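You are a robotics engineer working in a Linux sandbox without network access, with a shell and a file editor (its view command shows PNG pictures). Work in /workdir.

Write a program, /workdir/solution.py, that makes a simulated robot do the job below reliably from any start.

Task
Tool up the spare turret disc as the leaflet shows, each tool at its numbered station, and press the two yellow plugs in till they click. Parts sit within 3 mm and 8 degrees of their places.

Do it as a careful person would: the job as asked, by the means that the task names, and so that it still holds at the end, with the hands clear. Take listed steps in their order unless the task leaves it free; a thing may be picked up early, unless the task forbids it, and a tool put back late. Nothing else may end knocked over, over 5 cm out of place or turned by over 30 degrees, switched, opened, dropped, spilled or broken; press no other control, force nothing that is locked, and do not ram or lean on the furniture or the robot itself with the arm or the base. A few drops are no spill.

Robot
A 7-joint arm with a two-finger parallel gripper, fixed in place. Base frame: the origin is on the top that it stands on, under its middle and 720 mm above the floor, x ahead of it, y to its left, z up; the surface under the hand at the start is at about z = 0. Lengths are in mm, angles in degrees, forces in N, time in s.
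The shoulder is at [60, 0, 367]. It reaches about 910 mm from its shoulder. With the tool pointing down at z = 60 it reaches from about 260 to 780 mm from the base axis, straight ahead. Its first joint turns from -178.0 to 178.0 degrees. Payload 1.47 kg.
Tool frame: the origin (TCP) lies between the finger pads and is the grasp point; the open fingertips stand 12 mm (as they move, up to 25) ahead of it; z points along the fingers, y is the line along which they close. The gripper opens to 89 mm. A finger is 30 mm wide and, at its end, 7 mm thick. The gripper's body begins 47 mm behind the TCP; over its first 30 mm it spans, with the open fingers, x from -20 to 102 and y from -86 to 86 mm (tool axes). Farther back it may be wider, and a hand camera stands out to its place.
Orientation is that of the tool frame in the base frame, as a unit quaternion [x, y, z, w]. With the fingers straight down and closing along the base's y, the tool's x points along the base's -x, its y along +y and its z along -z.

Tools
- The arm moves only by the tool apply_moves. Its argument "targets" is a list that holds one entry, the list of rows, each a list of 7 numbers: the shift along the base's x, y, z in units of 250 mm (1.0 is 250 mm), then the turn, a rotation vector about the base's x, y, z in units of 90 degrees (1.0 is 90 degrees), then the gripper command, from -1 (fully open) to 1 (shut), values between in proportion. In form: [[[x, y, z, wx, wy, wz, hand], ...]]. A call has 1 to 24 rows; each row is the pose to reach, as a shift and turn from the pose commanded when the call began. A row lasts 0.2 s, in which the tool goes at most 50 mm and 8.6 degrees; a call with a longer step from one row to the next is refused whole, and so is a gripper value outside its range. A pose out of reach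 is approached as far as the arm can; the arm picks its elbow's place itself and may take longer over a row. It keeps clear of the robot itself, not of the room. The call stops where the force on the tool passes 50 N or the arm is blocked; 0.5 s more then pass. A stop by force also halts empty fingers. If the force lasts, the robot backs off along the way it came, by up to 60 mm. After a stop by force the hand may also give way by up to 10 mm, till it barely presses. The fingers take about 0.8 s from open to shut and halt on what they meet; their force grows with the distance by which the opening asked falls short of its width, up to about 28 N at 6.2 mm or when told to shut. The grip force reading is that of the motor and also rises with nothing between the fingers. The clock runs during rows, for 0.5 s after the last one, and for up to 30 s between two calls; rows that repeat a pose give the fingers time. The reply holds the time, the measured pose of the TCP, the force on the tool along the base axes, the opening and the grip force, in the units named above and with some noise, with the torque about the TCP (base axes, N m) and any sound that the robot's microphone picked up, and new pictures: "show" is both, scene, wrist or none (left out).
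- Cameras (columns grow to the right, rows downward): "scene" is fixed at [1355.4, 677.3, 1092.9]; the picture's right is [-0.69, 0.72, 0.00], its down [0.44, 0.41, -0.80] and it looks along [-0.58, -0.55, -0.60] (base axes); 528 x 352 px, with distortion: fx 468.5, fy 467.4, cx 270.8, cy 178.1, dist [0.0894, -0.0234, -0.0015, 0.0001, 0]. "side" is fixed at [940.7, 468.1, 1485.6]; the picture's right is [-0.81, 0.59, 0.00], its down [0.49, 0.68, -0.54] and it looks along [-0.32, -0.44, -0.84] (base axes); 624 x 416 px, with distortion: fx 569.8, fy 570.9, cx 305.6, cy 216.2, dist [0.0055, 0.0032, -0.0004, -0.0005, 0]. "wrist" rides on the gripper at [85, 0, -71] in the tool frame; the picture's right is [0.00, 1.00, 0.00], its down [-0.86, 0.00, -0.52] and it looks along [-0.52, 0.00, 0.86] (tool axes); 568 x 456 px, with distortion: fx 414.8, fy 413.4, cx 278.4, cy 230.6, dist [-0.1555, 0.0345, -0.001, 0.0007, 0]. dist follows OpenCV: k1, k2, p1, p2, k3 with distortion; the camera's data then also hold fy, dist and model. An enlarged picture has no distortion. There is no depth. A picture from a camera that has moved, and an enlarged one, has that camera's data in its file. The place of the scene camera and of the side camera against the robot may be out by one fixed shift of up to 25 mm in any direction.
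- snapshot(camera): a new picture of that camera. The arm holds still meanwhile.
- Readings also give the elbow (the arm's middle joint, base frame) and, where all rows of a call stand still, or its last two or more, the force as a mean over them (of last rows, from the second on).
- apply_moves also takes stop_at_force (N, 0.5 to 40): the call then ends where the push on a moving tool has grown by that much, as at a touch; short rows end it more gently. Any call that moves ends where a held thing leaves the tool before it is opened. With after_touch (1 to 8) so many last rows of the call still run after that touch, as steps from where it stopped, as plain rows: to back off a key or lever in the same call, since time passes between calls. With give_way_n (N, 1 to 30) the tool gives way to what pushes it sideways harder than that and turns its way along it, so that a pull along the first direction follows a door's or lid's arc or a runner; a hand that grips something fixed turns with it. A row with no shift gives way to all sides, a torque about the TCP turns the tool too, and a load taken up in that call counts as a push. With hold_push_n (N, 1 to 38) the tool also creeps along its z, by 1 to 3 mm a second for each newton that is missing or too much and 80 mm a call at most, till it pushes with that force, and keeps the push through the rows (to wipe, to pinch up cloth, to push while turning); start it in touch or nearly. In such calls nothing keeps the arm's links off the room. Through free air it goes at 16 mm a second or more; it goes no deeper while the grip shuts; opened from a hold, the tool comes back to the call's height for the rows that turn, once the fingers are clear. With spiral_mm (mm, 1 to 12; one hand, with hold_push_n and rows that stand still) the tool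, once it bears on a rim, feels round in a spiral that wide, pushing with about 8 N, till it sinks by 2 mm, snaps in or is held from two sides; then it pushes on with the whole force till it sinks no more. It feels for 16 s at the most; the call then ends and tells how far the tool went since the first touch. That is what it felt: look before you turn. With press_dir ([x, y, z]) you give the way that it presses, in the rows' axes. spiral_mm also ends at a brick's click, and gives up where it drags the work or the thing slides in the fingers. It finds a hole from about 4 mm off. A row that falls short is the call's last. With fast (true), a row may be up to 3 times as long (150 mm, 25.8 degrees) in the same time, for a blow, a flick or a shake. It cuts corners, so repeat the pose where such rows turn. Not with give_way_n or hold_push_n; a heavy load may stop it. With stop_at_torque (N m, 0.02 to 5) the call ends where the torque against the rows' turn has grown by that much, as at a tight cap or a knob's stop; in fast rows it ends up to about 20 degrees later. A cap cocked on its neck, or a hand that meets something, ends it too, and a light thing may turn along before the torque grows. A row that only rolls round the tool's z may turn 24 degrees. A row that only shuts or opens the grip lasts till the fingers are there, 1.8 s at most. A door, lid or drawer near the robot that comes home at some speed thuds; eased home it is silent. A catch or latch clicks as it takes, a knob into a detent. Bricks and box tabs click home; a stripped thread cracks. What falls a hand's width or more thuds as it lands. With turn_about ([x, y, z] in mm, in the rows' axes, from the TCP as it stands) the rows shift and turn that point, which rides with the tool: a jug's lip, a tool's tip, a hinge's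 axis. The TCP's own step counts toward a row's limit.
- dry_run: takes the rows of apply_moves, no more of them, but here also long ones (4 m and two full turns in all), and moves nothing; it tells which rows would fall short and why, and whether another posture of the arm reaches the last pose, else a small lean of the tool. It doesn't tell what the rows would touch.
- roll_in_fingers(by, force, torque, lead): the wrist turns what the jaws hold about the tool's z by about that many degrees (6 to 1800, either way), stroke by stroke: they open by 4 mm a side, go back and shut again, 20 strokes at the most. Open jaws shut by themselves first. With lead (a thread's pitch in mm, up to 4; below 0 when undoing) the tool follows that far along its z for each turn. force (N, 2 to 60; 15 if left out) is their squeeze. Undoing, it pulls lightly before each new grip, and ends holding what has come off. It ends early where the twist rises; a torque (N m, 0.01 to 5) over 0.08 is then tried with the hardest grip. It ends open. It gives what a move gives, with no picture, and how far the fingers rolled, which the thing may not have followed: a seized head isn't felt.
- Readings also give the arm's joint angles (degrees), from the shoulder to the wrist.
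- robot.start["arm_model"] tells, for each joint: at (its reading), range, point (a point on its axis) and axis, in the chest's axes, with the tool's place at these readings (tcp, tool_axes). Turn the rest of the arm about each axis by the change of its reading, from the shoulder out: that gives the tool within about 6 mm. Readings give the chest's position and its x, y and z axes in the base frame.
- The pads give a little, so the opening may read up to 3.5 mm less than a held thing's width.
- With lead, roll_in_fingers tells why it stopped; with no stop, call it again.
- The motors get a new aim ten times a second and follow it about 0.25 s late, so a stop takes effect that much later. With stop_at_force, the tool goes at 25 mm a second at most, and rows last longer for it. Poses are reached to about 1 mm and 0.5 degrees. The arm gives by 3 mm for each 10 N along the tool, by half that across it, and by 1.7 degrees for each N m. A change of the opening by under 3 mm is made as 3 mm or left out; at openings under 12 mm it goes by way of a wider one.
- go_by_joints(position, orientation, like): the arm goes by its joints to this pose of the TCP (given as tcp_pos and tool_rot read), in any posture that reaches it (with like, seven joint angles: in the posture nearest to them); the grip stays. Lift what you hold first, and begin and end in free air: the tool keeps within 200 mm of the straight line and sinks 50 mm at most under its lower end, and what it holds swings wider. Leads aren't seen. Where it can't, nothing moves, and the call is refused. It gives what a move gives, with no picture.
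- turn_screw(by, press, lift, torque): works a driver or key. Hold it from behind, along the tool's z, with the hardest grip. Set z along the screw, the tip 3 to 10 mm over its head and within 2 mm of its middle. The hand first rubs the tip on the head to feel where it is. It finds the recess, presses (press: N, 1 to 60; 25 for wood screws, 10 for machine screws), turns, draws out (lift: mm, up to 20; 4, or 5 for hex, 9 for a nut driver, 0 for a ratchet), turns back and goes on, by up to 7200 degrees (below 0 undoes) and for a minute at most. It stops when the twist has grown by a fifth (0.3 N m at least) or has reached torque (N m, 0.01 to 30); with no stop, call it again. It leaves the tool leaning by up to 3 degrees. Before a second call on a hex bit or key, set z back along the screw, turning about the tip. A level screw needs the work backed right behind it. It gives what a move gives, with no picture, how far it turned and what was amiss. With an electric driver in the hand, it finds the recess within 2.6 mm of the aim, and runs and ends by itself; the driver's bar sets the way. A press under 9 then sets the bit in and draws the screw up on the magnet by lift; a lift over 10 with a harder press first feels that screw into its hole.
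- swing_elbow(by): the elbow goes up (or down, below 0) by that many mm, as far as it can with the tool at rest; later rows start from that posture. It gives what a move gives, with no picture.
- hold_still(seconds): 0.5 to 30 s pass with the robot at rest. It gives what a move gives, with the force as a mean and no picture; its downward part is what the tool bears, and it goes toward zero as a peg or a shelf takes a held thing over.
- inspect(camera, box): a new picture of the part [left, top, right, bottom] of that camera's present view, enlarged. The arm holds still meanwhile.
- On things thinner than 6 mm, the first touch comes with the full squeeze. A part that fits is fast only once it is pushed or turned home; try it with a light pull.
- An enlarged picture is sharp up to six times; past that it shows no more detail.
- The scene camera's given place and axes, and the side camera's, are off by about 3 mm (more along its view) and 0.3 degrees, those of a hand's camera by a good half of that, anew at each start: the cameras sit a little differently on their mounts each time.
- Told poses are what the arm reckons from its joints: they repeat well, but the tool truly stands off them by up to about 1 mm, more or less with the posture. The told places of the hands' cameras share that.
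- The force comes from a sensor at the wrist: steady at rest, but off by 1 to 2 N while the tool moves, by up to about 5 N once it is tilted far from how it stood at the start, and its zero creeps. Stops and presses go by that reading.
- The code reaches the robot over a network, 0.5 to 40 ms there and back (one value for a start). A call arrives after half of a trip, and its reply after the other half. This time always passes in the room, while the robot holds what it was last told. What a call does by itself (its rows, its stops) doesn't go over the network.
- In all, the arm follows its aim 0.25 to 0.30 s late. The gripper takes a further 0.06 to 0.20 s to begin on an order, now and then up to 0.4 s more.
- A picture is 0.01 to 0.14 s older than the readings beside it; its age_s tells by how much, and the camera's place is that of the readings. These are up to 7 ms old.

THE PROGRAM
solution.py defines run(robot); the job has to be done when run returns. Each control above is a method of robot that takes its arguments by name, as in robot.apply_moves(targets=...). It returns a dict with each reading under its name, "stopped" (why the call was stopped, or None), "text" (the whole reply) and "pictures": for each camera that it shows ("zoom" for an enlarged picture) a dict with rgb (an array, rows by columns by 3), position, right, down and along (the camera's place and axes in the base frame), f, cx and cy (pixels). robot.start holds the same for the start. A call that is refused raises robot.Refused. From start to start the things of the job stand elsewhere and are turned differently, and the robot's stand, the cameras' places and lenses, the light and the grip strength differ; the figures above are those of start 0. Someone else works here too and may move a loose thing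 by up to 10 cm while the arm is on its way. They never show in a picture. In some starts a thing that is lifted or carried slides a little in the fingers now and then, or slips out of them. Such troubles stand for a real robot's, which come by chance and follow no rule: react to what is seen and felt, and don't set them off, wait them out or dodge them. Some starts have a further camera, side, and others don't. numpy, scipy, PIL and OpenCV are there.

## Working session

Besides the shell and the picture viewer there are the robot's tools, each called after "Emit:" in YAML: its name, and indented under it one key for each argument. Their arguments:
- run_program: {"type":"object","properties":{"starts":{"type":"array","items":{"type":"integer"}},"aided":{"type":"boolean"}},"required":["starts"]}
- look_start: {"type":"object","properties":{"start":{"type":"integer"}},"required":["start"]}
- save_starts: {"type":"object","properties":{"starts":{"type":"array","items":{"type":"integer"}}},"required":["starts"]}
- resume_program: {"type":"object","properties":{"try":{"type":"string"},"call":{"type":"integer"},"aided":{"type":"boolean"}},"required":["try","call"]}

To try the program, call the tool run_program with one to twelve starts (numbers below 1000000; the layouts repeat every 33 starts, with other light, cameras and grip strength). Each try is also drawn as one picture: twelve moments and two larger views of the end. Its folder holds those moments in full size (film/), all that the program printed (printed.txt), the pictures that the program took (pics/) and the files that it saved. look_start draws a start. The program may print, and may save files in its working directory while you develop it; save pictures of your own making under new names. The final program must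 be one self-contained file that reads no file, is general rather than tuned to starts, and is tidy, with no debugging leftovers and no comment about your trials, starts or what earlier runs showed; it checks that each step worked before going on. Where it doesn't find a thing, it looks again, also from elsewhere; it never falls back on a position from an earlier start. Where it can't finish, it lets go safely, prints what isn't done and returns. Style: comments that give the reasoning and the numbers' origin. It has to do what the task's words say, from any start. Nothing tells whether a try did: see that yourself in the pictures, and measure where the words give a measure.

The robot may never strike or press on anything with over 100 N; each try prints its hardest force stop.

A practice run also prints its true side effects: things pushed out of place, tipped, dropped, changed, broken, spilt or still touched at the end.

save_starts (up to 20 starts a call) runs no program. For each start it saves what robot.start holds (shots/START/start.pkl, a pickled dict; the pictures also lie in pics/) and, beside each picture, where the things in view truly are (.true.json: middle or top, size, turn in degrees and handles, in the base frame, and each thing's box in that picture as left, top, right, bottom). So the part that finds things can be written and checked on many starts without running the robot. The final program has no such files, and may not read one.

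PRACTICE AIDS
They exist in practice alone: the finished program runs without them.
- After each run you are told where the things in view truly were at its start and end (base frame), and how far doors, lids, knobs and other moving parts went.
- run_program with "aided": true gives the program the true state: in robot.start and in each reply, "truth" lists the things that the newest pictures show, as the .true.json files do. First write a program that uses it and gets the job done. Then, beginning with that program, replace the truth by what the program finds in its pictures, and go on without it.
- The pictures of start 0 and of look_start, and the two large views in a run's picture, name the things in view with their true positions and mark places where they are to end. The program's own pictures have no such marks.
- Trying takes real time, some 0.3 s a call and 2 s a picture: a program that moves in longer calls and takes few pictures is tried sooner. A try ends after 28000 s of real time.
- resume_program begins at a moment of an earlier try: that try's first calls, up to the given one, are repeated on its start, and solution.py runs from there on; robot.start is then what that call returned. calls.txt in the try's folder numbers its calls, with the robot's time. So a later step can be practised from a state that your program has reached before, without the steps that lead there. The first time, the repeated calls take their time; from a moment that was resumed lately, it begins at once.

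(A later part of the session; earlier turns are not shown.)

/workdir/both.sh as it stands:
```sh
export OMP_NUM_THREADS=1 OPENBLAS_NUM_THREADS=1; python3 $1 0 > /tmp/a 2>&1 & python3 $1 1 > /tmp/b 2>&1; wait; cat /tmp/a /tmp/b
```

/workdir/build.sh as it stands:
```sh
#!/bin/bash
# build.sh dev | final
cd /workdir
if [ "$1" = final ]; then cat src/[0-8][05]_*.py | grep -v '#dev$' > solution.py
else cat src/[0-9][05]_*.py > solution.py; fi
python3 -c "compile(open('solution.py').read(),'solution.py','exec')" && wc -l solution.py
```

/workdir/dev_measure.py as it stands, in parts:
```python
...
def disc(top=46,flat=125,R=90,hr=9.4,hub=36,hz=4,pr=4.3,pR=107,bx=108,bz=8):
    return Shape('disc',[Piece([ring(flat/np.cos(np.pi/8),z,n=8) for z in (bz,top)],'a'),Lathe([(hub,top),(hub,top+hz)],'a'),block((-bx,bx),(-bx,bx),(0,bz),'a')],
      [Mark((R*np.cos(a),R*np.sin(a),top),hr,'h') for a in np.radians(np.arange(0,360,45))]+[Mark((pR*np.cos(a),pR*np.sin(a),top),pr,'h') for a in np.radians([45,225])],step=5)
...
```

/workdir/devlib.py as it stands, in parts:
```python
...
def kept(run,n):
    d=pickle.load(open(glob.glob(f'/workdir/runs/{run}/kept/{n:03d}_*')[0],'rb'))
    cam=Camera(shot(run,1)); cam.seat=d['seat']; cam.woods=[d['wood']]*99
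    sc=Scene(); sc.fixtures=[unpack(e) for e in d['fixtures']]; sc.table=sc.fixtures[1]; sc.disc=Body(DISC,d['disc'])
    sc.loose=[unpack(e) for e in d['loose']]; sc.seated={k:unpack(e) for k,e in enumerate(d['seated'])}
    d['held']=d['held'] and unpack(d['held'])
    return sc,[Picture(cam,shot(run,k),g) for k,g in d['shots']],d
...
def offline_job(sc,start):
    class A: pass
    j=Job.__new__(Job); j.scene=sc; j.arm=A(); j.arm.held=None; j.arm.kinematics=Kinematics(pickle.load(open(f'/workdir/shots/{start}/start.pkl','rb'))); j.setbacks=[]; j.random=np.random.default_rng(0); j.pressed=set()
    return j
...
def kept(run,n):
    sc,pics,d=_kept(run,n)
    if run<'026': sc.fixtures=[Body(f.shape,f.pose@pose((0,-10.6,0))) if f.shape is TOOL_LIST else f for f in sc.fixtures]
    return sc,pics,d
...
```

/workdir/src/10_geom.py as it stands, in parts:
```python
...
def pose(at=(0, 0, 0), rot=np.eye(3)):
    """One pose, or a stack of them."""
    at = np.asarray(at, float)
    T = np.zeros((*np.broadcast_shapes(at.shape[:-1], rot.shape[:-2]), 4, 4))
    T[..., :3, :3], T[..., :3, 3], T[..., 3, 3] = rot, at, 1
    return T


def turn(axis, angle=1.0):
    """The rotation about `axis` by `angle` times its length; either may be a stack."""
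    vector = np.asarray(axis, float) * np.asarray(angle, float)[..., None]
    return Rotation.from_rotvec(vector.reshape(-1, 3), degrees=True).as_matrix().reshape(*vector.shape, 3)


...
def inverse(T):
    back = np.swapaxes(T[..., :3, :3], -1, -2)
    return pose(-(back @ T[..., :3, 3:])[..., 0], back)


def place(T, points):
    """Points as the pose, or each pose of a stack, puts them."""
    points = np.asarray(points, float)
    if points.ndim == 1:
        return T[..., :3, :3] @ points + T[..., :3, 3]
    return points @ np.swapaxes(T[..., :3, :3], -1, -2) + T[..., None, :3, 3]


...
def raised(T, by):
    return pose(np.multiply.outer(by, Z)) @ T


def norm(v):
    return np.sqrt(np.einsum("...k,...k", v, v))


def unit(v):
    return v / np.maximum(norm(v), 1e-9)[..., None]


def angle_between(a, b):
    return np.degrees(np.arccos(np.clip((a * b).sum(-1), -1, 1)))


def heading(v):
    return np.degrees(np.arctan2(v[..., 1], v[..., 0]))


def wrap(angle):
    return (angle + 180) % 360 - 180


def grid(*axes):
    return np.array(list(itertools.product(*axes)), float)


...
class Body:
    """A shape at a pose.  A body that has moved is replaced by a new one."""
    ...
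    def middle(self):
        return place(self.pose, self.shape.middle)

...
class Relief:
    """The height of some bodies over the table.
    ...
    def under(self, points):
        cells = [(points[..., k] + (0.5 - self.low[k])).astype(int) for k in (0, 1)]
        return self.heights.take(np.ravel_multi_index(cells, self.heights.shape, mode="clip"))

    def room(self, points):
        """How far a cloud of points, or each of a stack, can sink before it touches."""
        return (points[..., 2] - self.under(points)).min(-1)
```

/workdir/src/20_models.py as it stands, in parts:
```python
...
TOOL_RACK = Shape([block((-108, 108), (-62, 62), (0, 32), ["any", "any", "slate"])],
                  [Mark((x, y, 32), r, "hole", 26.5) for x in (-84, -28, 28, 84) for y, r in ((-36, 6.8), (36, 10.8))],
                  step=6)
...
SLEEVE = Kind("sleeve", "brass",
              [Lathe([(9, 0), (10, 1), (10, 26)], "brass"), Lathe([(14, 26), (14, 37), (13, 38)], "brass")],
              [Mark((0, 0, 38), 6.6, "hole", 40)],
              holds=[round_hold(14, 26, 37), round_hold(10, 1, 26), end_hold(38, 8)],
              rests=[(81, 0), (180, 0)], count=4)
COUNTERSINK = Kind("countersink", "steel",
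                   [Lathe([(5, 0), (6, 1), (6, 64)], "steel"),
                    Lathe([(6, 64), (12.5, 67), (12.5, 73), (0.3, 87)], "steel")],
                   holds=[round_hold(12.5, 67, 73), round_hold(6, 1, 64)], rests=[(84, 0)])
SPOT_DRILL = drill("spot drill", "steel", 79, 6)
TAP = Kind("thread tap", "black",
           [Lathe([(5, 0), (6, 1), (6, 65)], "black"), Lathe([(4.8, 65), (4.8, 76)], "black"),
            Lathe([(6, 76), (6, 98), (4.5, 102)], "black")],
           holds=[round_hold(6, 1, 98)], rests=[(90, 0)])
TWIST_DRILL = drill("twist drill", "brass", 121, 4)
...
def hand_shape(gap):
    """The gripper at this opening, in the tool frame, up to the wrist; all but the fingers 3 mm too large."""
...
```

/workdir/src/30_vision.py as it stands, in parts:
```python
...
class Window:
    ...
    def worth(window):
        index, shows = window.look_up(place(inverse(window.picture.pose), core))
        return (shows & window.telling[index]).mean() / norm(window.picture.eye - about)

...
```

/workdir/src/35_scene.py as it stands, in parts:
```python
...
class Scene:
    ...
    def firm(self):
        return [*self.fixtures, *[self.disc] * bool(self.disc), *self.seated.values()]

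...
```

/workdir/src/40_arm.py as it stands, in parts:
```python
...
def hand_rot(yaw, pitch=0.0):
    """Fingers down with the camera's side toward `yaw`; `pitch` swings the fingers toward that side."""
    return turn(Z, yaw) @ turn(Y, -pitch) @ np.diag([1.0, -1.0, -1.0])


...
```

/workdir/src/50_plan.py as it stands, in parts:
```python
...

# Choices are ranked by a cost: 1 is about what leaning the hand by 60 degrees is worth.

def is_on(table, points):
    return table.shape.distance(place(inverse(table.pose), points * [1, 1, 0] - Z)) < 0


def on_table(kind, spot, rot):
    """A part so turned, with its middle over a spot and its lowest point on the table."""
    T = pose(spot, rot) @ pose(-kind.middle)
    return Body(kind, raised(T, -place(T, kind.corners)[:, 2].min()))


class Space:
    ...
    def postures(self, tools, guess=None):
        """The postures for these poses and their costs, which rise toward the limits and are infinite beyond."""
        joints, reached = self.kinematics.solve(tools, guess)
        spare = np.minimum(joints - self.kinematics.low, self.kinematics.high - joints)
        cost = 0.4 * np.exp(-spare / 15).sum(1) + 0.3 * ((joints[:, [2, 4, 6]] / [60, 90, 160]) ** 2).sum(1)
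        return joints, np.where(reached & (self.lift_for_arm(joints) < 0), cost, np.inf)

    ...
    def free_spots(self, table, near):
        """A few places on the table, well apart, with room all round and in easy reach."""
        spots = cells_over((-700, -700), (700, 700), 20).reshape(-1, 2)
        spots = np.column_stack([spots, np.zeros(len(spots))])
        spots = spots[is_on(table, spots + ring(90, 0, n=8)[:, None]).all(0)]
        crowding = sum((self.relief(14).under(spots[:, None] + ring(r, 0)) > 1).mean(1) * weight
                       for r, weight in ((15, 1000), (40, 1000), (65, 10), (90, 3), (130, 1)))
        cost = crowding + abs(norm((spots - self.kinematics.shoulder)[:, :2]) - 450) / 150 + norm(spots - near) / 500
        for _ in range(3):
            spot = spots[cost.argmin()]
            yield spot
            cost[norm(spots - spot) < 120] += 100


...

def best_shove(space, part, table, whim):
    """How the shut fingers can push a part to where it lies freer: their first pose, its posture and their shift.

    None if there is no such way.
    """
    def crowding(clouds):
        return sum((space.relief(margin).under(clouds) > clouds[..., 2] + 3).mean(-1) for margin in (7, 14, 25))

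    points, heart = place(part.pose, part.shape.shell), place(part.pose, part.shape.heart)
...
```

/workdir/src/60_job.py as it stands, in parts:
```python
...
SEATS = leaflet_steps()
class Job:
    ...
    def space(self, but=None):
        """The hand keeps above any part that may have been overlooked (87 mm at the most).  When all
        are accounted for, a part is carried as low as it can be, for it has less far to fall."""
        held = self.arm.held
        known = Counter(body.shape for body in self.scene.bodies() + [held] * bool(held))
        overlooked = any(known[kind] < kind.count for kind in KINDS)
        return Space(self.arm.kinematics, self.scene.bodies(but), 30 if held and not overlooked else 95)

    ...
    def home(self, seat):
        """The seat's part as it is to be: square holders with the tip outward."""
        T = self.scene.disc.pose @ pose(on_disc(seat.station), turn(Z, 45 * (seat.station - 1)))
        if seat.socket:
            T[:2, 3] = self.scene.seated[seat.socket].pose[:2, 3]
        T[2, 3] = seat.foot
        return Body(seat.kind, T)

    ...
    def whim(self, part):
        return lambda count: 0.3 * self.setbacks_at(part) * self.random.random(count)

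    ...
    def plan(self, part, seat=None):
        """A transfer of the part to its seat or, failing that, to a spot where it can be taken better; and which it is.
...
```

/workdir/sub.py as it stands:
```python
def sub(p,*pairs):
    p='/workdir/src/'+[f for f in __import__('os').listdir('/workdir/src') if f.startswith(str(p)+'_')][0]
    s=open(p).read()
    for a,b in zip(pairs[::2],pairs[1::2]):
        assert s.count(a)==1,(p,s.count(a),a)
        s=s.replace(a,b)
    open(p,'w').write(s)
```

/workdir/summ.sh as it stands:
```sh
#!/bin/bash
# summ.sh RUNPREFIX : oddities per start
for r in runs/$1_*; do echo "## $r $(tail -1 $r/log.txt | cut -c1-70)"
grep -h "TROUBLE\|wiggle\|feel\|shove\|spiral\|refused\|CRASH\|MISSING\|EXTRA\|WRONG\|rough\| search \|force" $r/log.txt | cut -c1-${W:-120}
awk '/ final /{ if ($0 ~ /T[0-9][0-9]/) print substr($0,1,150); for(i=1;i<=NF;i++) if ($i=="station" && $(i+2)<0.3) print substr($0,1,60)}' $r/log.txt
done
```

```bash
cd /workdir && grep -h "MISSING\|TROUBLE\|shove" runs/023_start10/log.txt | cut -c1-130 | tail -8; echo; grep -h "MISSING\|TROUBLE\|shove\|twist" runs/027_start34/log.txt | cut -c1-150 | tail -22; echo;  grep -h "MISSING\|TROUBLE\|shove" runs/025_start32/log.txt | cut -c1-130 | tail -8; cat t29.py | head -30
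```

```text
380  615.2 TROUBLE the thread tap slipped out of the fingers
409  649.8     search MISSING round holder [877.0, -419.0, 20.0] T90
494  810.2     search MISSING round holder [877.0, -419.0, 20.0] T90
525  866.1 TROUBLE the hand can't get at the round holder
530  875.2 TROUBLE the hand can't get at the round holder
535  884.5 TROUBLE the hand can't get at the round holder
540  892.8 TROUBLE the hand can't get at the round holder
545  901.3 TROUBLE the hand can't get at the round holder

390  646.9 ==== twist drill at station 3
394  652.3     close twist drill [ 156 -165    6] e[0.4 -1.8 -1.5] T90/90 dy0 (828.99 0.88 0.78)
394  652.3 shove None
394  652.3 TROUBLE the hand can't get at the twist drill
395  654.7 ==== twist drill at station 3
399  660.1     close twist drill [ 156 -165    6] e[0.4 -2.3 -1.2] T90/90 dy0 (1252.51 0.79 0.64)
399  660.1 shove None
399  660.1 TROUBLE the hand can't get at the twist drill
400  662.6 ==== twist drill at station 3
404  668.0     close twist drill [ 156 -165    6] e[0.5 -3.0 -0.9] T90/90 dy0 (706.30 0.87 0.79)
404  668.0 shove None
404  668.0 TROUBLE the hand can't get at the twist drill
405  670.4 ==== twist drill at station 3
409  674.8     close twist drill [ 156 -165    6] e[0.2 -3.0 -1.0] T89/90 dy0 (1046.87 0.84 0.68)
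409  674.8 shove None
409  674.8 TROUBLE the hand can't get at the twist drill
410  677.3 ==== twist drill at station 3
447  725.9 ==== twist drill at station 3
484  778.8 ==== twist drill at station 3
491  792.6 ==== twist drill at station 3
529  846.8 ==== twist drill at station 3
566  899.1 ==== twist drill at station 3

368  662.4 TROUBLE the hand can't get at the spot drill
390  705.4 TROUBLE the hand met something on its way down to the twist drill
440  791.3     close MISSING spot drill [272.0, -222.0, 79.0] T51
473  837.8     search MISSING spot drill [272.0, -222.0, 79.0] T51
536  956.8 TROUBLE the hand can't get at the spot drill
541  965.7     close MISSING spot drill [272.0, -222.0, 79.0] T51
570 1015.0     close MISSING spot drill [272.0, -222.0, 79.0] T51
602 1070.1     close MISSING spot drill [272.0, -222.0, 79.0] T51
# shove planning on parts lying along walls / on the disc
from devlib import *
half=int(sys.argv[1]); rnd=np.random.default_rng(half+10*int(os.environ.get('SEED',0)))
run,st=(('025_start31',31),('025_start5',5))[half]
sc,pics,d=kept(run,1); del pics; sc.loose=[]; j=offline_job(sc,st)
for n in range(int(os.environ.get('N',10))):
    K=[SPOT_DRILL,TAP,TWIST_DRILL,COUNTERSINK,ROUND,SLEEVE][rnd.integers(6)]
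    seats=[s for s in SEATS if s.kind is K]; seat=seats[rnd.integers(len(seats))]; sc.seated={}
    for s in SEATS[:SEATS.index(seat)]: sc.seated[s]=j.home(s)
    F=[f for f in sc.firm() if f.shape in (DISC,TOOL_RACK,HOLDER_RACK,LEAFLET,MOUNT)]; f=F[rnd.integers(len(F))]
    G=Relief(sc.firm(),0); rest=[r for r in K.rests if abs(r[2,2])<.3][0]
    for tries in range(500):   # roll it toward the fixture till it touches
        a=heading(f.pose[:3,0])+rnd.choice([0,90,180,270])+rnd.normal()*2; u=turn(Z,a)@X; v=np.cross(Z,u)
        R=turn(Z,a+rnd.choice([90,-90])-heading(rest[:,2]))@rest; T0=pose(f.middle*[1,1,0]+v*rnd.uniform(-90,90),R)@pose(-K.middle); T0=raised(T0,-place(T0,K.shell)[:,2].min())
        for r in range(60,300):
            T=pose(u*r)@T0
            if G.room(place(T,K.shell))>-.5: break
        else: continue
        if sc.table.shape.distance(place(inverse(sc.table.pose),place(T,K.middle)*[1,1,0]-Z))<0 and norm(place(T,K.middle)-[60,0,0])<730: break
    part=Body(K,T); out=[]; t0=time.process_time(); at=part.middle
    for step in range(6):
        sc.loose=[part]; tr,direct=j.plan(part,seat)
        if not tr.hold:
            w=best_shove(j.space(but=part),part,sc.table,j.whim(part))
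            if not w: out.append('STUCK'); break
            out.append('shove%d/%d'%(norm(w[2]),wrap(heading(w[2])-heading(part.pose[:3,2])))); part=Body(K,pose(w[2]-8*unit(w[2]))@part.pose); continue
        out.append('%s%d(%.1f)'%('' if direct else 'table T%d '%angle_between(tr.end.part.pose[:3,2],Z),tr.hold.width,tr.cost))
        if direct: break
        part=tr.end.part
    else: out.append('LOOP')
```

```bash
cd /workdir && cat > t45.py <<'EOF'
# parts lying near the robot's mount
from devlib import *
half=int(sys.argv[1]); rnd=np.random.default_rng(half+10*int(os.environ.get('SEED',0)))
run,st=(('027_start34',1),('034_start68',2))[half]
sc,pics,d=kept(run,2); del pics; sc.loose=[]; j=offline_job(sc,st)
only=[int(x) for x in os.environ.get('ONLY','').split()]
for n in range(int(os.environ.get('N',14))):
    K=[SPOT_DRILL,TAP,TWIST_DRILL,COUNTERSINK,SLEEVE,SLEEVE,SLEEVE][rnd.integers(7)]
    seats=[s for s in SEATS if s.kind is K]; seat=seats[rnd.integers(len(seats))]; sc.seated={}
    for s in SEATS[:SEATS.index(seat)]: sc.seated[s]=j.home(s)
    G=Relief(sc.firm(),0); rest=[r for r in K.rests if abs(r[2,2])<.3][0]
    while True:
        part=on_table(K,np.array([rnd.uniform(-200,260),rnd.uniform(-200,-60),0]),turn(Z,rnd.uniform(0,360))@rest)
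        if G.room(place(part.pose,K.shell))>-.5 and norm(part.middle[:2]-[60,0])<260: break
    if only and n not in only: continue
    out=[]; t0=time.process_time(); at=part.middle; h=heading(part.pose[:3,2])
    for step in range(6):
        sc.loose=[part]; tr,direct=j.plan(part,seat)
        if not tr.hold:
            w=best_shove(j.space(but=part),part,sc.table,j.whim(part))
            if not w: out.append('STUCK'); break
            out.append('shove%d/%d L%d'%(norm(w[2]),heading(w[2]),angle_between(w[0][:3,2],-Z))); part=Body(K,pose(w[2]-8*unit(w[2]))@part.pose); continue
        out.append('%s%d(%.1f)'%('' if direct else 'table T%d '%angle_between(tr.end.part.pose[:3,2],Z),tr.hold.width,tr.cost))
        break
    else: out.append('LOOP')
    print(half,n,K.name,at[:2].round(),'h%d'%h,*out,'%.0fs'%(time.process_time()-t0),flush=True)
EOF
timeout 570 bash both.sh t45.py
```

```text
0 0 sleeve [174. -72.] h38 28(5.2) 2s
0 1 sleeve [259. -63.] h66 28(4.7) 2s
0 2 sleeve [-161.  -83.] h103 table T81 38(3.6) 4s
0 3 twist drill [251. -66.] h-126 table T89 12(3.0) 2s
0 4 thread tap [243. -88.] h-6 STUCK 4s
0 5 sleeve [ 168. -155.] h106 STUCK 1s
0 6 sleeve [ 163. -122.] h-99 STUCK 2s
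0 7 sleeve [256. -71.] h-125 table T81 20(1.7) 5s
0 8 twist drill [177. -75.] h-98 STUCK 2s
0 9 sleeve [217. -95.] h-1 STUCK 4s
0 10 spot drill [208. -76.] h17 table T0 12(5.8) 5s
0 11 spot drill [-108. -188.] h-118 table T89 12(1.4) 4s
0 12 sleeve [ 183. -104.] h173 STUCK 3s
0 13 countersink [-140. -157.] h-45 25(4.9) 1s
1 0 countersink [ 177. -104.] h103 STUCK 4s
1 1 countersink [ 207. -108.] h-91 STUCK 5s
1 2 sleeve [ 173. -152.] h15 STUCK 4s
1 3 sleeve [ -55. -156.] h27 STUCK 1s
1 4 spot drill [156. -89.] h93 STUCK 4s
1 5 sleeve [ 222. -103.] h0 28(4.9) 2s
1 6 sleeve [   6. -148.] h-8 table T81 38(3.8) 4s
1 7 spot drill [196. -97.] h36 table T0 12(4.8) 4s
1 8 thread tap [-120. -173.] h13 table T89 12(2.8) 1s
1 9 twist drill [-176.  -84.] h112 STUCK 6s
1 10 thread tap [ 244. -103.] h119 table T89 12(3.9) 1s
1 11 sleeve [235. -86.] h172 table T81 28(1.8) 6s
1 12 twist drill [-100. -155.] h15 table T89 12(5.1) 1s
1 13 thread tap [244. -93.] h75 shove42/135 L0 STUCK 5s
```

```bash
cd /workdir && cp src/50_plan.py /tmp/50_plan.bak && python3 - <<'EOF'
s=open('src/50_plan.py').read()
i=s.index('def best_shove(')
s=s[:i]+'''def pushers(space, part, way):
    """Poses in which the shut hand stands free behind a part, to push it toward that heading, the best first.

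    The hand leans only to the side, for a slanting finger would wedge the part down.
    """
    along, hand, points = turn(Z, way) @ X, hand_shape(0).shell, place(part.pose, part.shape.shell)
    heart, across = place(part.pose, part.shape.heart), np.cross(Z, along)
    # The fingers are 30 mm thick either way.  They start 8 mm behind it and pass 3 mm over what it lies on.
    behind = heart + (((points - heart) @ along).min() - 23) * along
    behind[2] = max(points[:, 2].min(), 0) + 3
    tools, costs, itself = [], [], Relief([part], 2)
    for lean, spin in grid((0, 20, -20, 35, -35, 50, -50), range(0, 360, 90)):
        R = turn(along, lean) @ hand_rot(way + spin)
        cloud = hand @ R.T
        tips = cloud[cloud[:, 2] < cloud[:, 2].min() + 7]
        for aside in (0, 6, -6, 12, -12):
            at = behind + (aside - tips.mean(0) @ across) * across - tips[:, 2].min() * Z
            if itself.room(cloud + at) > 0 and space.relief(1).room(cloud + at) > 0:
                tools.append(pose(at, R))
                costs.append((lean / 40) ** 2 + abs(aside) / 6)
    if not tools:
        return []
    joints, cost = space.postures(np.array(tools))
    cost += costs + space.postures(raised(np.array(tools), 80), joints)[1]
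    return [(tools[k], joints[k]) for k in np.argsort(cost)[:np.isfinite(cost).sum()]]


def best_shove(space, part, table, whim):
    """How the shut fingers can push a part to where it lies freer: their first pose, its posture and their shift.

    None if there is no such way.
    """
    def crowding(clouds):
        """Low things are in the fingers' way, and high ones in that of the wider hand."""
        return sum((space.relief(margin).under(clouds) > clouds[..., 2] + height).mean(-1)
                   for margin, height in ((7, 3), (14, 3), (25, 3), (55, 60)))

    points, heart = place(part.pose, part.shape.shell), place(part.pose, part.shape.heart)
    ways, lengths = grid(heading(part.pose[:3, 2]) + np.arange(0, 360, 15), (35, 60, 95, 140, 190)).T
    alongs = turn(Z, ways) @ X
    shifts = alongs * lengths[:, None]
    crowded, radii = crowding(points + shifts[:, None]), norm((heart + shifts - space.kinematics.shoulder)[:, :2])
    costs = 2 * crowded + lengths / 100 + whim(len(ways)) + abs(radii - EASY_REACH) / 300
    useful = (crowded <= 0.6 * crowding(points)) & is_on(table, heart + shifts + 50 * alongs)
    starts = lru_cache(partial(pushers, space, part))
    for k in sorted(np.flatnonzero(useful), key=costs.take):
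        path = np.linspace(0, 1, 18)[:, None, None] * (shifts[k] + 8 * alongs[k])
        if space.relief(-4).room(points + path).min() < -4:
            continue
        for tool, joints in starts(ways[k]):
            if space.relief(1).room(place(tool, hand_shape(0).shell) + path).min() > 0:
                if np.isfinite(space.postures(pose(path[::4, 0]) @ tool, joints)[1]).all():
                    return tool, joints, path[-1, 0]
    return None
'''
open('src/50_plan.py','w').write(s)
from sub import sub
sub(50,'''[:, :2]) - 450) / 150 + norm(spots - near) / 500''','''[:, :2]) - EASY_REACH) / 150
        cost += norm(spots - near) / 500''',
'''# Choices are ranked by a cost: 1 is about what leaning the hand by 60 degrees is worth.

''','''# Choices are ranked by a cost: 1 is about what leaning the hand by 60 degrees is worth.

EASY_REACH = 450  # from the first joint's axis, about the middle of the arm's range


''')
EOF
timeout 570 bash both.sh t45.py
```

```text
0 0 sleeve [174. -72.] h38 28(5.2) 3s
0 1 sleeve [259. -63.] h66 28(4.7) 2s
0 2 sleeve [-161.  -83.] h103 table T81 38(3.6) 5s
0 3 twist drill [251. -66.] h-126 table T89 12(3.0) 2s
0 4 thread tap [243. -88.] h-6 STUCK 1s
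0 5 sleeve [ 168. -155.] h106 STUCK 1s
0 6 sleeve [ 163. -122.] h-99 STUCK 1s
0 7 sleeve [256. -71.] h-125 table T81 20(1.7) 6s
0 8 twist drill [177. -75.] h-98 STUCK 1s
0 9 sleeve [217. -95.] h-1 STUCK 1s
0 10 spot drill [208. -76.] h17 table T0 12(5.8) 5s
0 11 spot drill [-108. -188.] h-118 table T89 12(1.4) 5s
0 12 sleeve [ 183. -104.] h173 STUCK 1s
0 13 countersink [-140. -157.] h-45 25(4.9) 1s
1 0 countersink [ 177. -104.] h103 STUCK 2s
1 1 countersink [ 207. -108.] h-91 STUCK 2s
1 2 sleeve [ 173. -152.] h15 STUCK 1s
1 3 sleeve [ -55. -156.] h27 shove197/177 L20 28(5.2) 2s
1 4 spot drill [156. -89.] h93 STUCK 1s
1 5 sleeve [ 222. -103.] h0 28(4.9) 2s
1 6 sleeve [   6. -148.] h-8 table T81 38(3.8) 4s
1 7 spot drill [196. -97.] h36 table T0 12(4.8) 4s
1 8 thread tap [-120. -173.] h13 table T89 12(2.8) 1s
1 9 twist drill [-176.  -84.] h112 shove148/112 L34 12(4.8) 1s
1 10 thread tap [ 244. -103.] h119 table T89 12(3.9) 1s
1 11 sleeve [235. -86.] h172 table T81 28(1.8) 6s
1 12 twist drill [-100. -155.] h15 table T89 12(5.1) 1s
1 13 thread tap [244. -93.] h75 shove42/135 L20 STUCK 2s
```

```bash
cd /workdir && N=12 timeout 570 bash both.sh t29.py | cut -c1-150
```

```text
31 sleeve TOOL_RACK [  78. -174.] r174 table T81 38(2.3) 28(3.8) 7s
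31 spot d LEAFLET [ 353. -519.] r596 table T89 12(1.4) 12(4.8) 2s
31 round  DISC [ 335. -424.] r505 table T89 64(0.7) 40(2.6) 3s
31 spot d DISC [ 412. -149.] r382 shove103/0 12(5.7) 1s
31 twist  MOUNT [146.  66.] r109 STUCK 1s
31 thread LEAFLET [ 533. -537.] r715 STUCK 1s
31 round  DISC [ 432. -136.] r395 table T89 64(0.8) 40(2.6) 3s
31 counte TOOL_RACK [ 162. -175.] r203 shove198/0 shove148/0 25(4.2) 2s
31 sleeve TOOL_RACK [ 161. -173.] r200 table T81 38(1.9) 28(3.8) 5s
31 round  HOLDER_RACK [ 615. -345.] r654 table T89 64(1.2) 40(2.6) 2s
31 counte HOLDER_RACK [ 733. -162.] r692 shove102/0 table T84 25(3.4) 25(3.7) 5s
31 round  MOUNT [-168.   11.] r229 STUCK 3s
5 twist  TOOL_RACK [307. -76.] r258 STUCK 2s
5 thread HOLDER_RACK [636. 236.] r622 shove148/0 table T89 12(4.3) 12(4.5) 3s
5 counte TOOL_RACK [282.   6.] r222 STUCK 1s
5 round  TOOL_RACK [ 210. -190.] r242 table T89 64(1.5) 40(2.5) 4s
5 twist  HOLDER_RACK [501. 336.] r554 shove198/0 table T89 12(2.5) 12(4.1) 3s
5 thread MOUNT [ -58. -143.] r185 shove197/-180 12(6.2) 1s
5 counte LEAFLET [ 630. -193.] r602 STUCK 1s
5 counte HOLDER_RACK [653. 246.] r642 shove148/0 table T84 25(3.3) 25(3.7) 5s
5 sleeve TOOL_RACK [294. -99.] r254 table T81 38(1.8) 28(3.8) 5s
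5 spot d LEAFLET [662. -10.] r602 shove197/0 12(4.9) 1s
5 round  DISC [567. 109.] r518 40(3.2) 0s
5 thread DISC [473. -39.] r414 shove103/-180 12(5.3) 1s
```

```bash
cd /workdir && cp src/50_plan.py /tmp/50_new.py && cp /tmp/50_plan.bak src/50_plan.py && N=12 timeout 570 bash both.sh t29.py | cut -c1-150 | grep "STUCK\|shove"; cp /tmp/50_new.py src/50_plan.py
```

```text
31 spot d DISC [ 412. -149.] r382 shove198/180 table T89 12(1.8) 12(4.8) 7s
31 twist  MOUNT [146.  66.] r109 STUCK 4s
31 thread LEAFLET [ 533. -537.] r715 STUCK 5s
31 counte TOOL_RACK [ 162. -175.] r203 STUCK 3s
31 counte HOLDER_RACK [ 733. -162.] r692 STUCK 6s
31 round  MOUNT [-168.   11.] r229 STUCK 4s
5 twist  TOOL_RACK [307. -76.] r258 STUCK 5s
5 thread HOLDER_RACK [636. 236.] r622 shove148/0 table T89 12(4.3) 12(4.5) 7s
5 counte TOOL_RACK [282.   6.] r222 STUCK 2s
5 twist  HOLDER_RACK [501. 336.] r554 shove198/0 table T89 12(2.5) 12(4.1) 8s
5 thread MOUNT [ -58. -143.] r185 STUCK 5s
5 counte LEAFLET [ 630. -193.] r602 STUCK 4s
5 counte HOLDER_RACK [653. 246.] r642 STUCK 6s
5 spot d LEAFLET [662. -10.] r602 STUCK 5s
5 thread DISC [473. -39.] r414 STUCK 5s
```

```bash
cd /workdir && cat > t46.py <<'EOF'
# parts lying in the gap between tool rack and disc
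from devlib import *
half=int(sys.argv[1]); rnd=np.random.default_rng(half+10*int(os.environ.get('SEED',0)))
only=[int(x) for x in os.environ.get('ONLY','').split()]
for run,st in ((('027_start34',1),('034_start64',31)),(('034_start68',2),('025_start5',5)))[half]:
  sc,pics,d=kept(run,2); del pics; sc.loose=[]; j=offline_job(sc,st)
  rack=[f for f in sc.fixtures if f.shape is TOOL_RACK][0]; u=-sc.disc.pose[:3,1]; u*=np.sign(u@(rack.middle-sc.disc.middle)); v=np.cross(Z,u)
  for n in range(int(os.environ.get('N',7))):
    K=[SPOT_DRILL,TAP,TWIST_DRILL,COUNTERSINK,SLEEVE,SLEEVE,SLEEVE][n%7]
    seats=[s for s in SEATS if s.kind is K]; seat=seats[rnd.integers(len(seats))]; sc.seated={}
    for s in SEATS[:SEATS.index(seat)]: sc.seated[s]=j.home(s)
    G=Relief(sc.firm(),0); rest=[r for r in K.rests if abs(r[2,2])<.3][0]
    while True:
        part=on_table(K,sc.disc.pose[:3,3]+u*rnd.uniform(125,157)+v*rnd.uniform(-70,70),turn(Z,rnd.uniform(0,360))@rest)
        if G.room(place(part.pose,K.shell))>-.5: break
    if only and n not in only: continue
    out=[]; t0=time.process_time(); at=place(inverse(sc.disc.pose),part.middle); h=heading(part.pose[:3,2])-heading(v)
    for step in range(6):
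        sc.loose=[part]; tr,direct=j.plan(part,seat)
        if not tr.hold:
            w=best_shove(j.space(but=part),part,sc.table,j.whim(part))
            if not w: out.append('STUCK'); break
            out.append('shove%d/%d L%d'%(norm(w[2]),wrap(heading(w[2])-heading(v)),angle_between(w[0][:3,2],-Z))); part=Body(K,pose(w[2]-8*unit(w[2]))@part.pose); continue
        out.append('%s%d(%.1f)'%('' if direct else 'table T%d '%angle_between(tr.end.part.pose[:3,2],Z),tr.hold.width,tr.cost))
        break
    else: out.append('LOOP')
    print(st,n,K.name,at[:2].round(),'h%d'%wrap(h),*out,'%.0fs'%(time.process_time()-t0),flush=True)
EOF
timeout 570 bash both.sh t46.py
```

```text
1 0 spot drill [ -4. 141.] h-167 STUCK 2s
1 1 thread tap [ 34. 143.] h-2 STUCK 1s
1 2 twist drill [-67. 141.] h-170 table T89 12(2.7) 1s
1 3 countersink [-44. 153.] h150 table T84 12(1.6) 3s
1 4 sleeve [-65. 144.] h-63 28(4.4) 3s
1 5 sleeve [ 61. 137.] h171 STUCK 1s
1 6 sleeve [-69. 135.] h-168 table T81 38(2.5) 7s
31 0 spot drill [-66. 156.] h91 table T89 12(1.4) 2s
31 1 thread tap [ 60. 145.] h-1 STUCK 1s
31 2 twist drill [ 37. 138.] h179 STUCK 1s
31 3 countersink [-69. 135.] h5 25(6.2) 0s
31 4 sleeve [-68. 143.] h-148 table T81 38(2.7) 5s
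31 5 sleeve [-48. 148.] h154 table T81 20(1.6) 4s
31 6 sleeve [-55. 153.] h-72 STUCK 1s
2 0 spot drill [-40. 136.] h19 STUCK 2s
2 1 thread tap [ 33. 132.] h-179 STUCK 1s
2 2 twist drill [ -2. 141.] h-178 STUCK 1s
2 3 countersink [-54. 151.] h147 table T84 12(1.0) 3s
2 4 sleeve [ 50. 141.] h168 STUCK 1s
2 5 sleeve [-64. 139.] h-106 table T81 28(2.9) 6s
2 6 sleeve [-54. 140.] h24 STUCK 1s
5 0 spot drill [ 51. 136.] h3 STUCK 2s
5 1 thread tap [-52. 136.] h15 STUCK 1s
5 2 twist drill [-19. 139.] h1 STUCK 1s
5 3 countersink [-68. 137.] h10 table T84 25(3.2) 3s
5 4 sleeve [ 33. 141.] h5 STUCK 1s
5 5 sleeve [-50. 154.] h-55 28(5.8) 1s
5 6 sleeve [-60. 143.] h-134 table T81 38(2.5) 5s
```

```bash
cd /workdir; ./build.sh dev
```

```text
2306 solution.py
```

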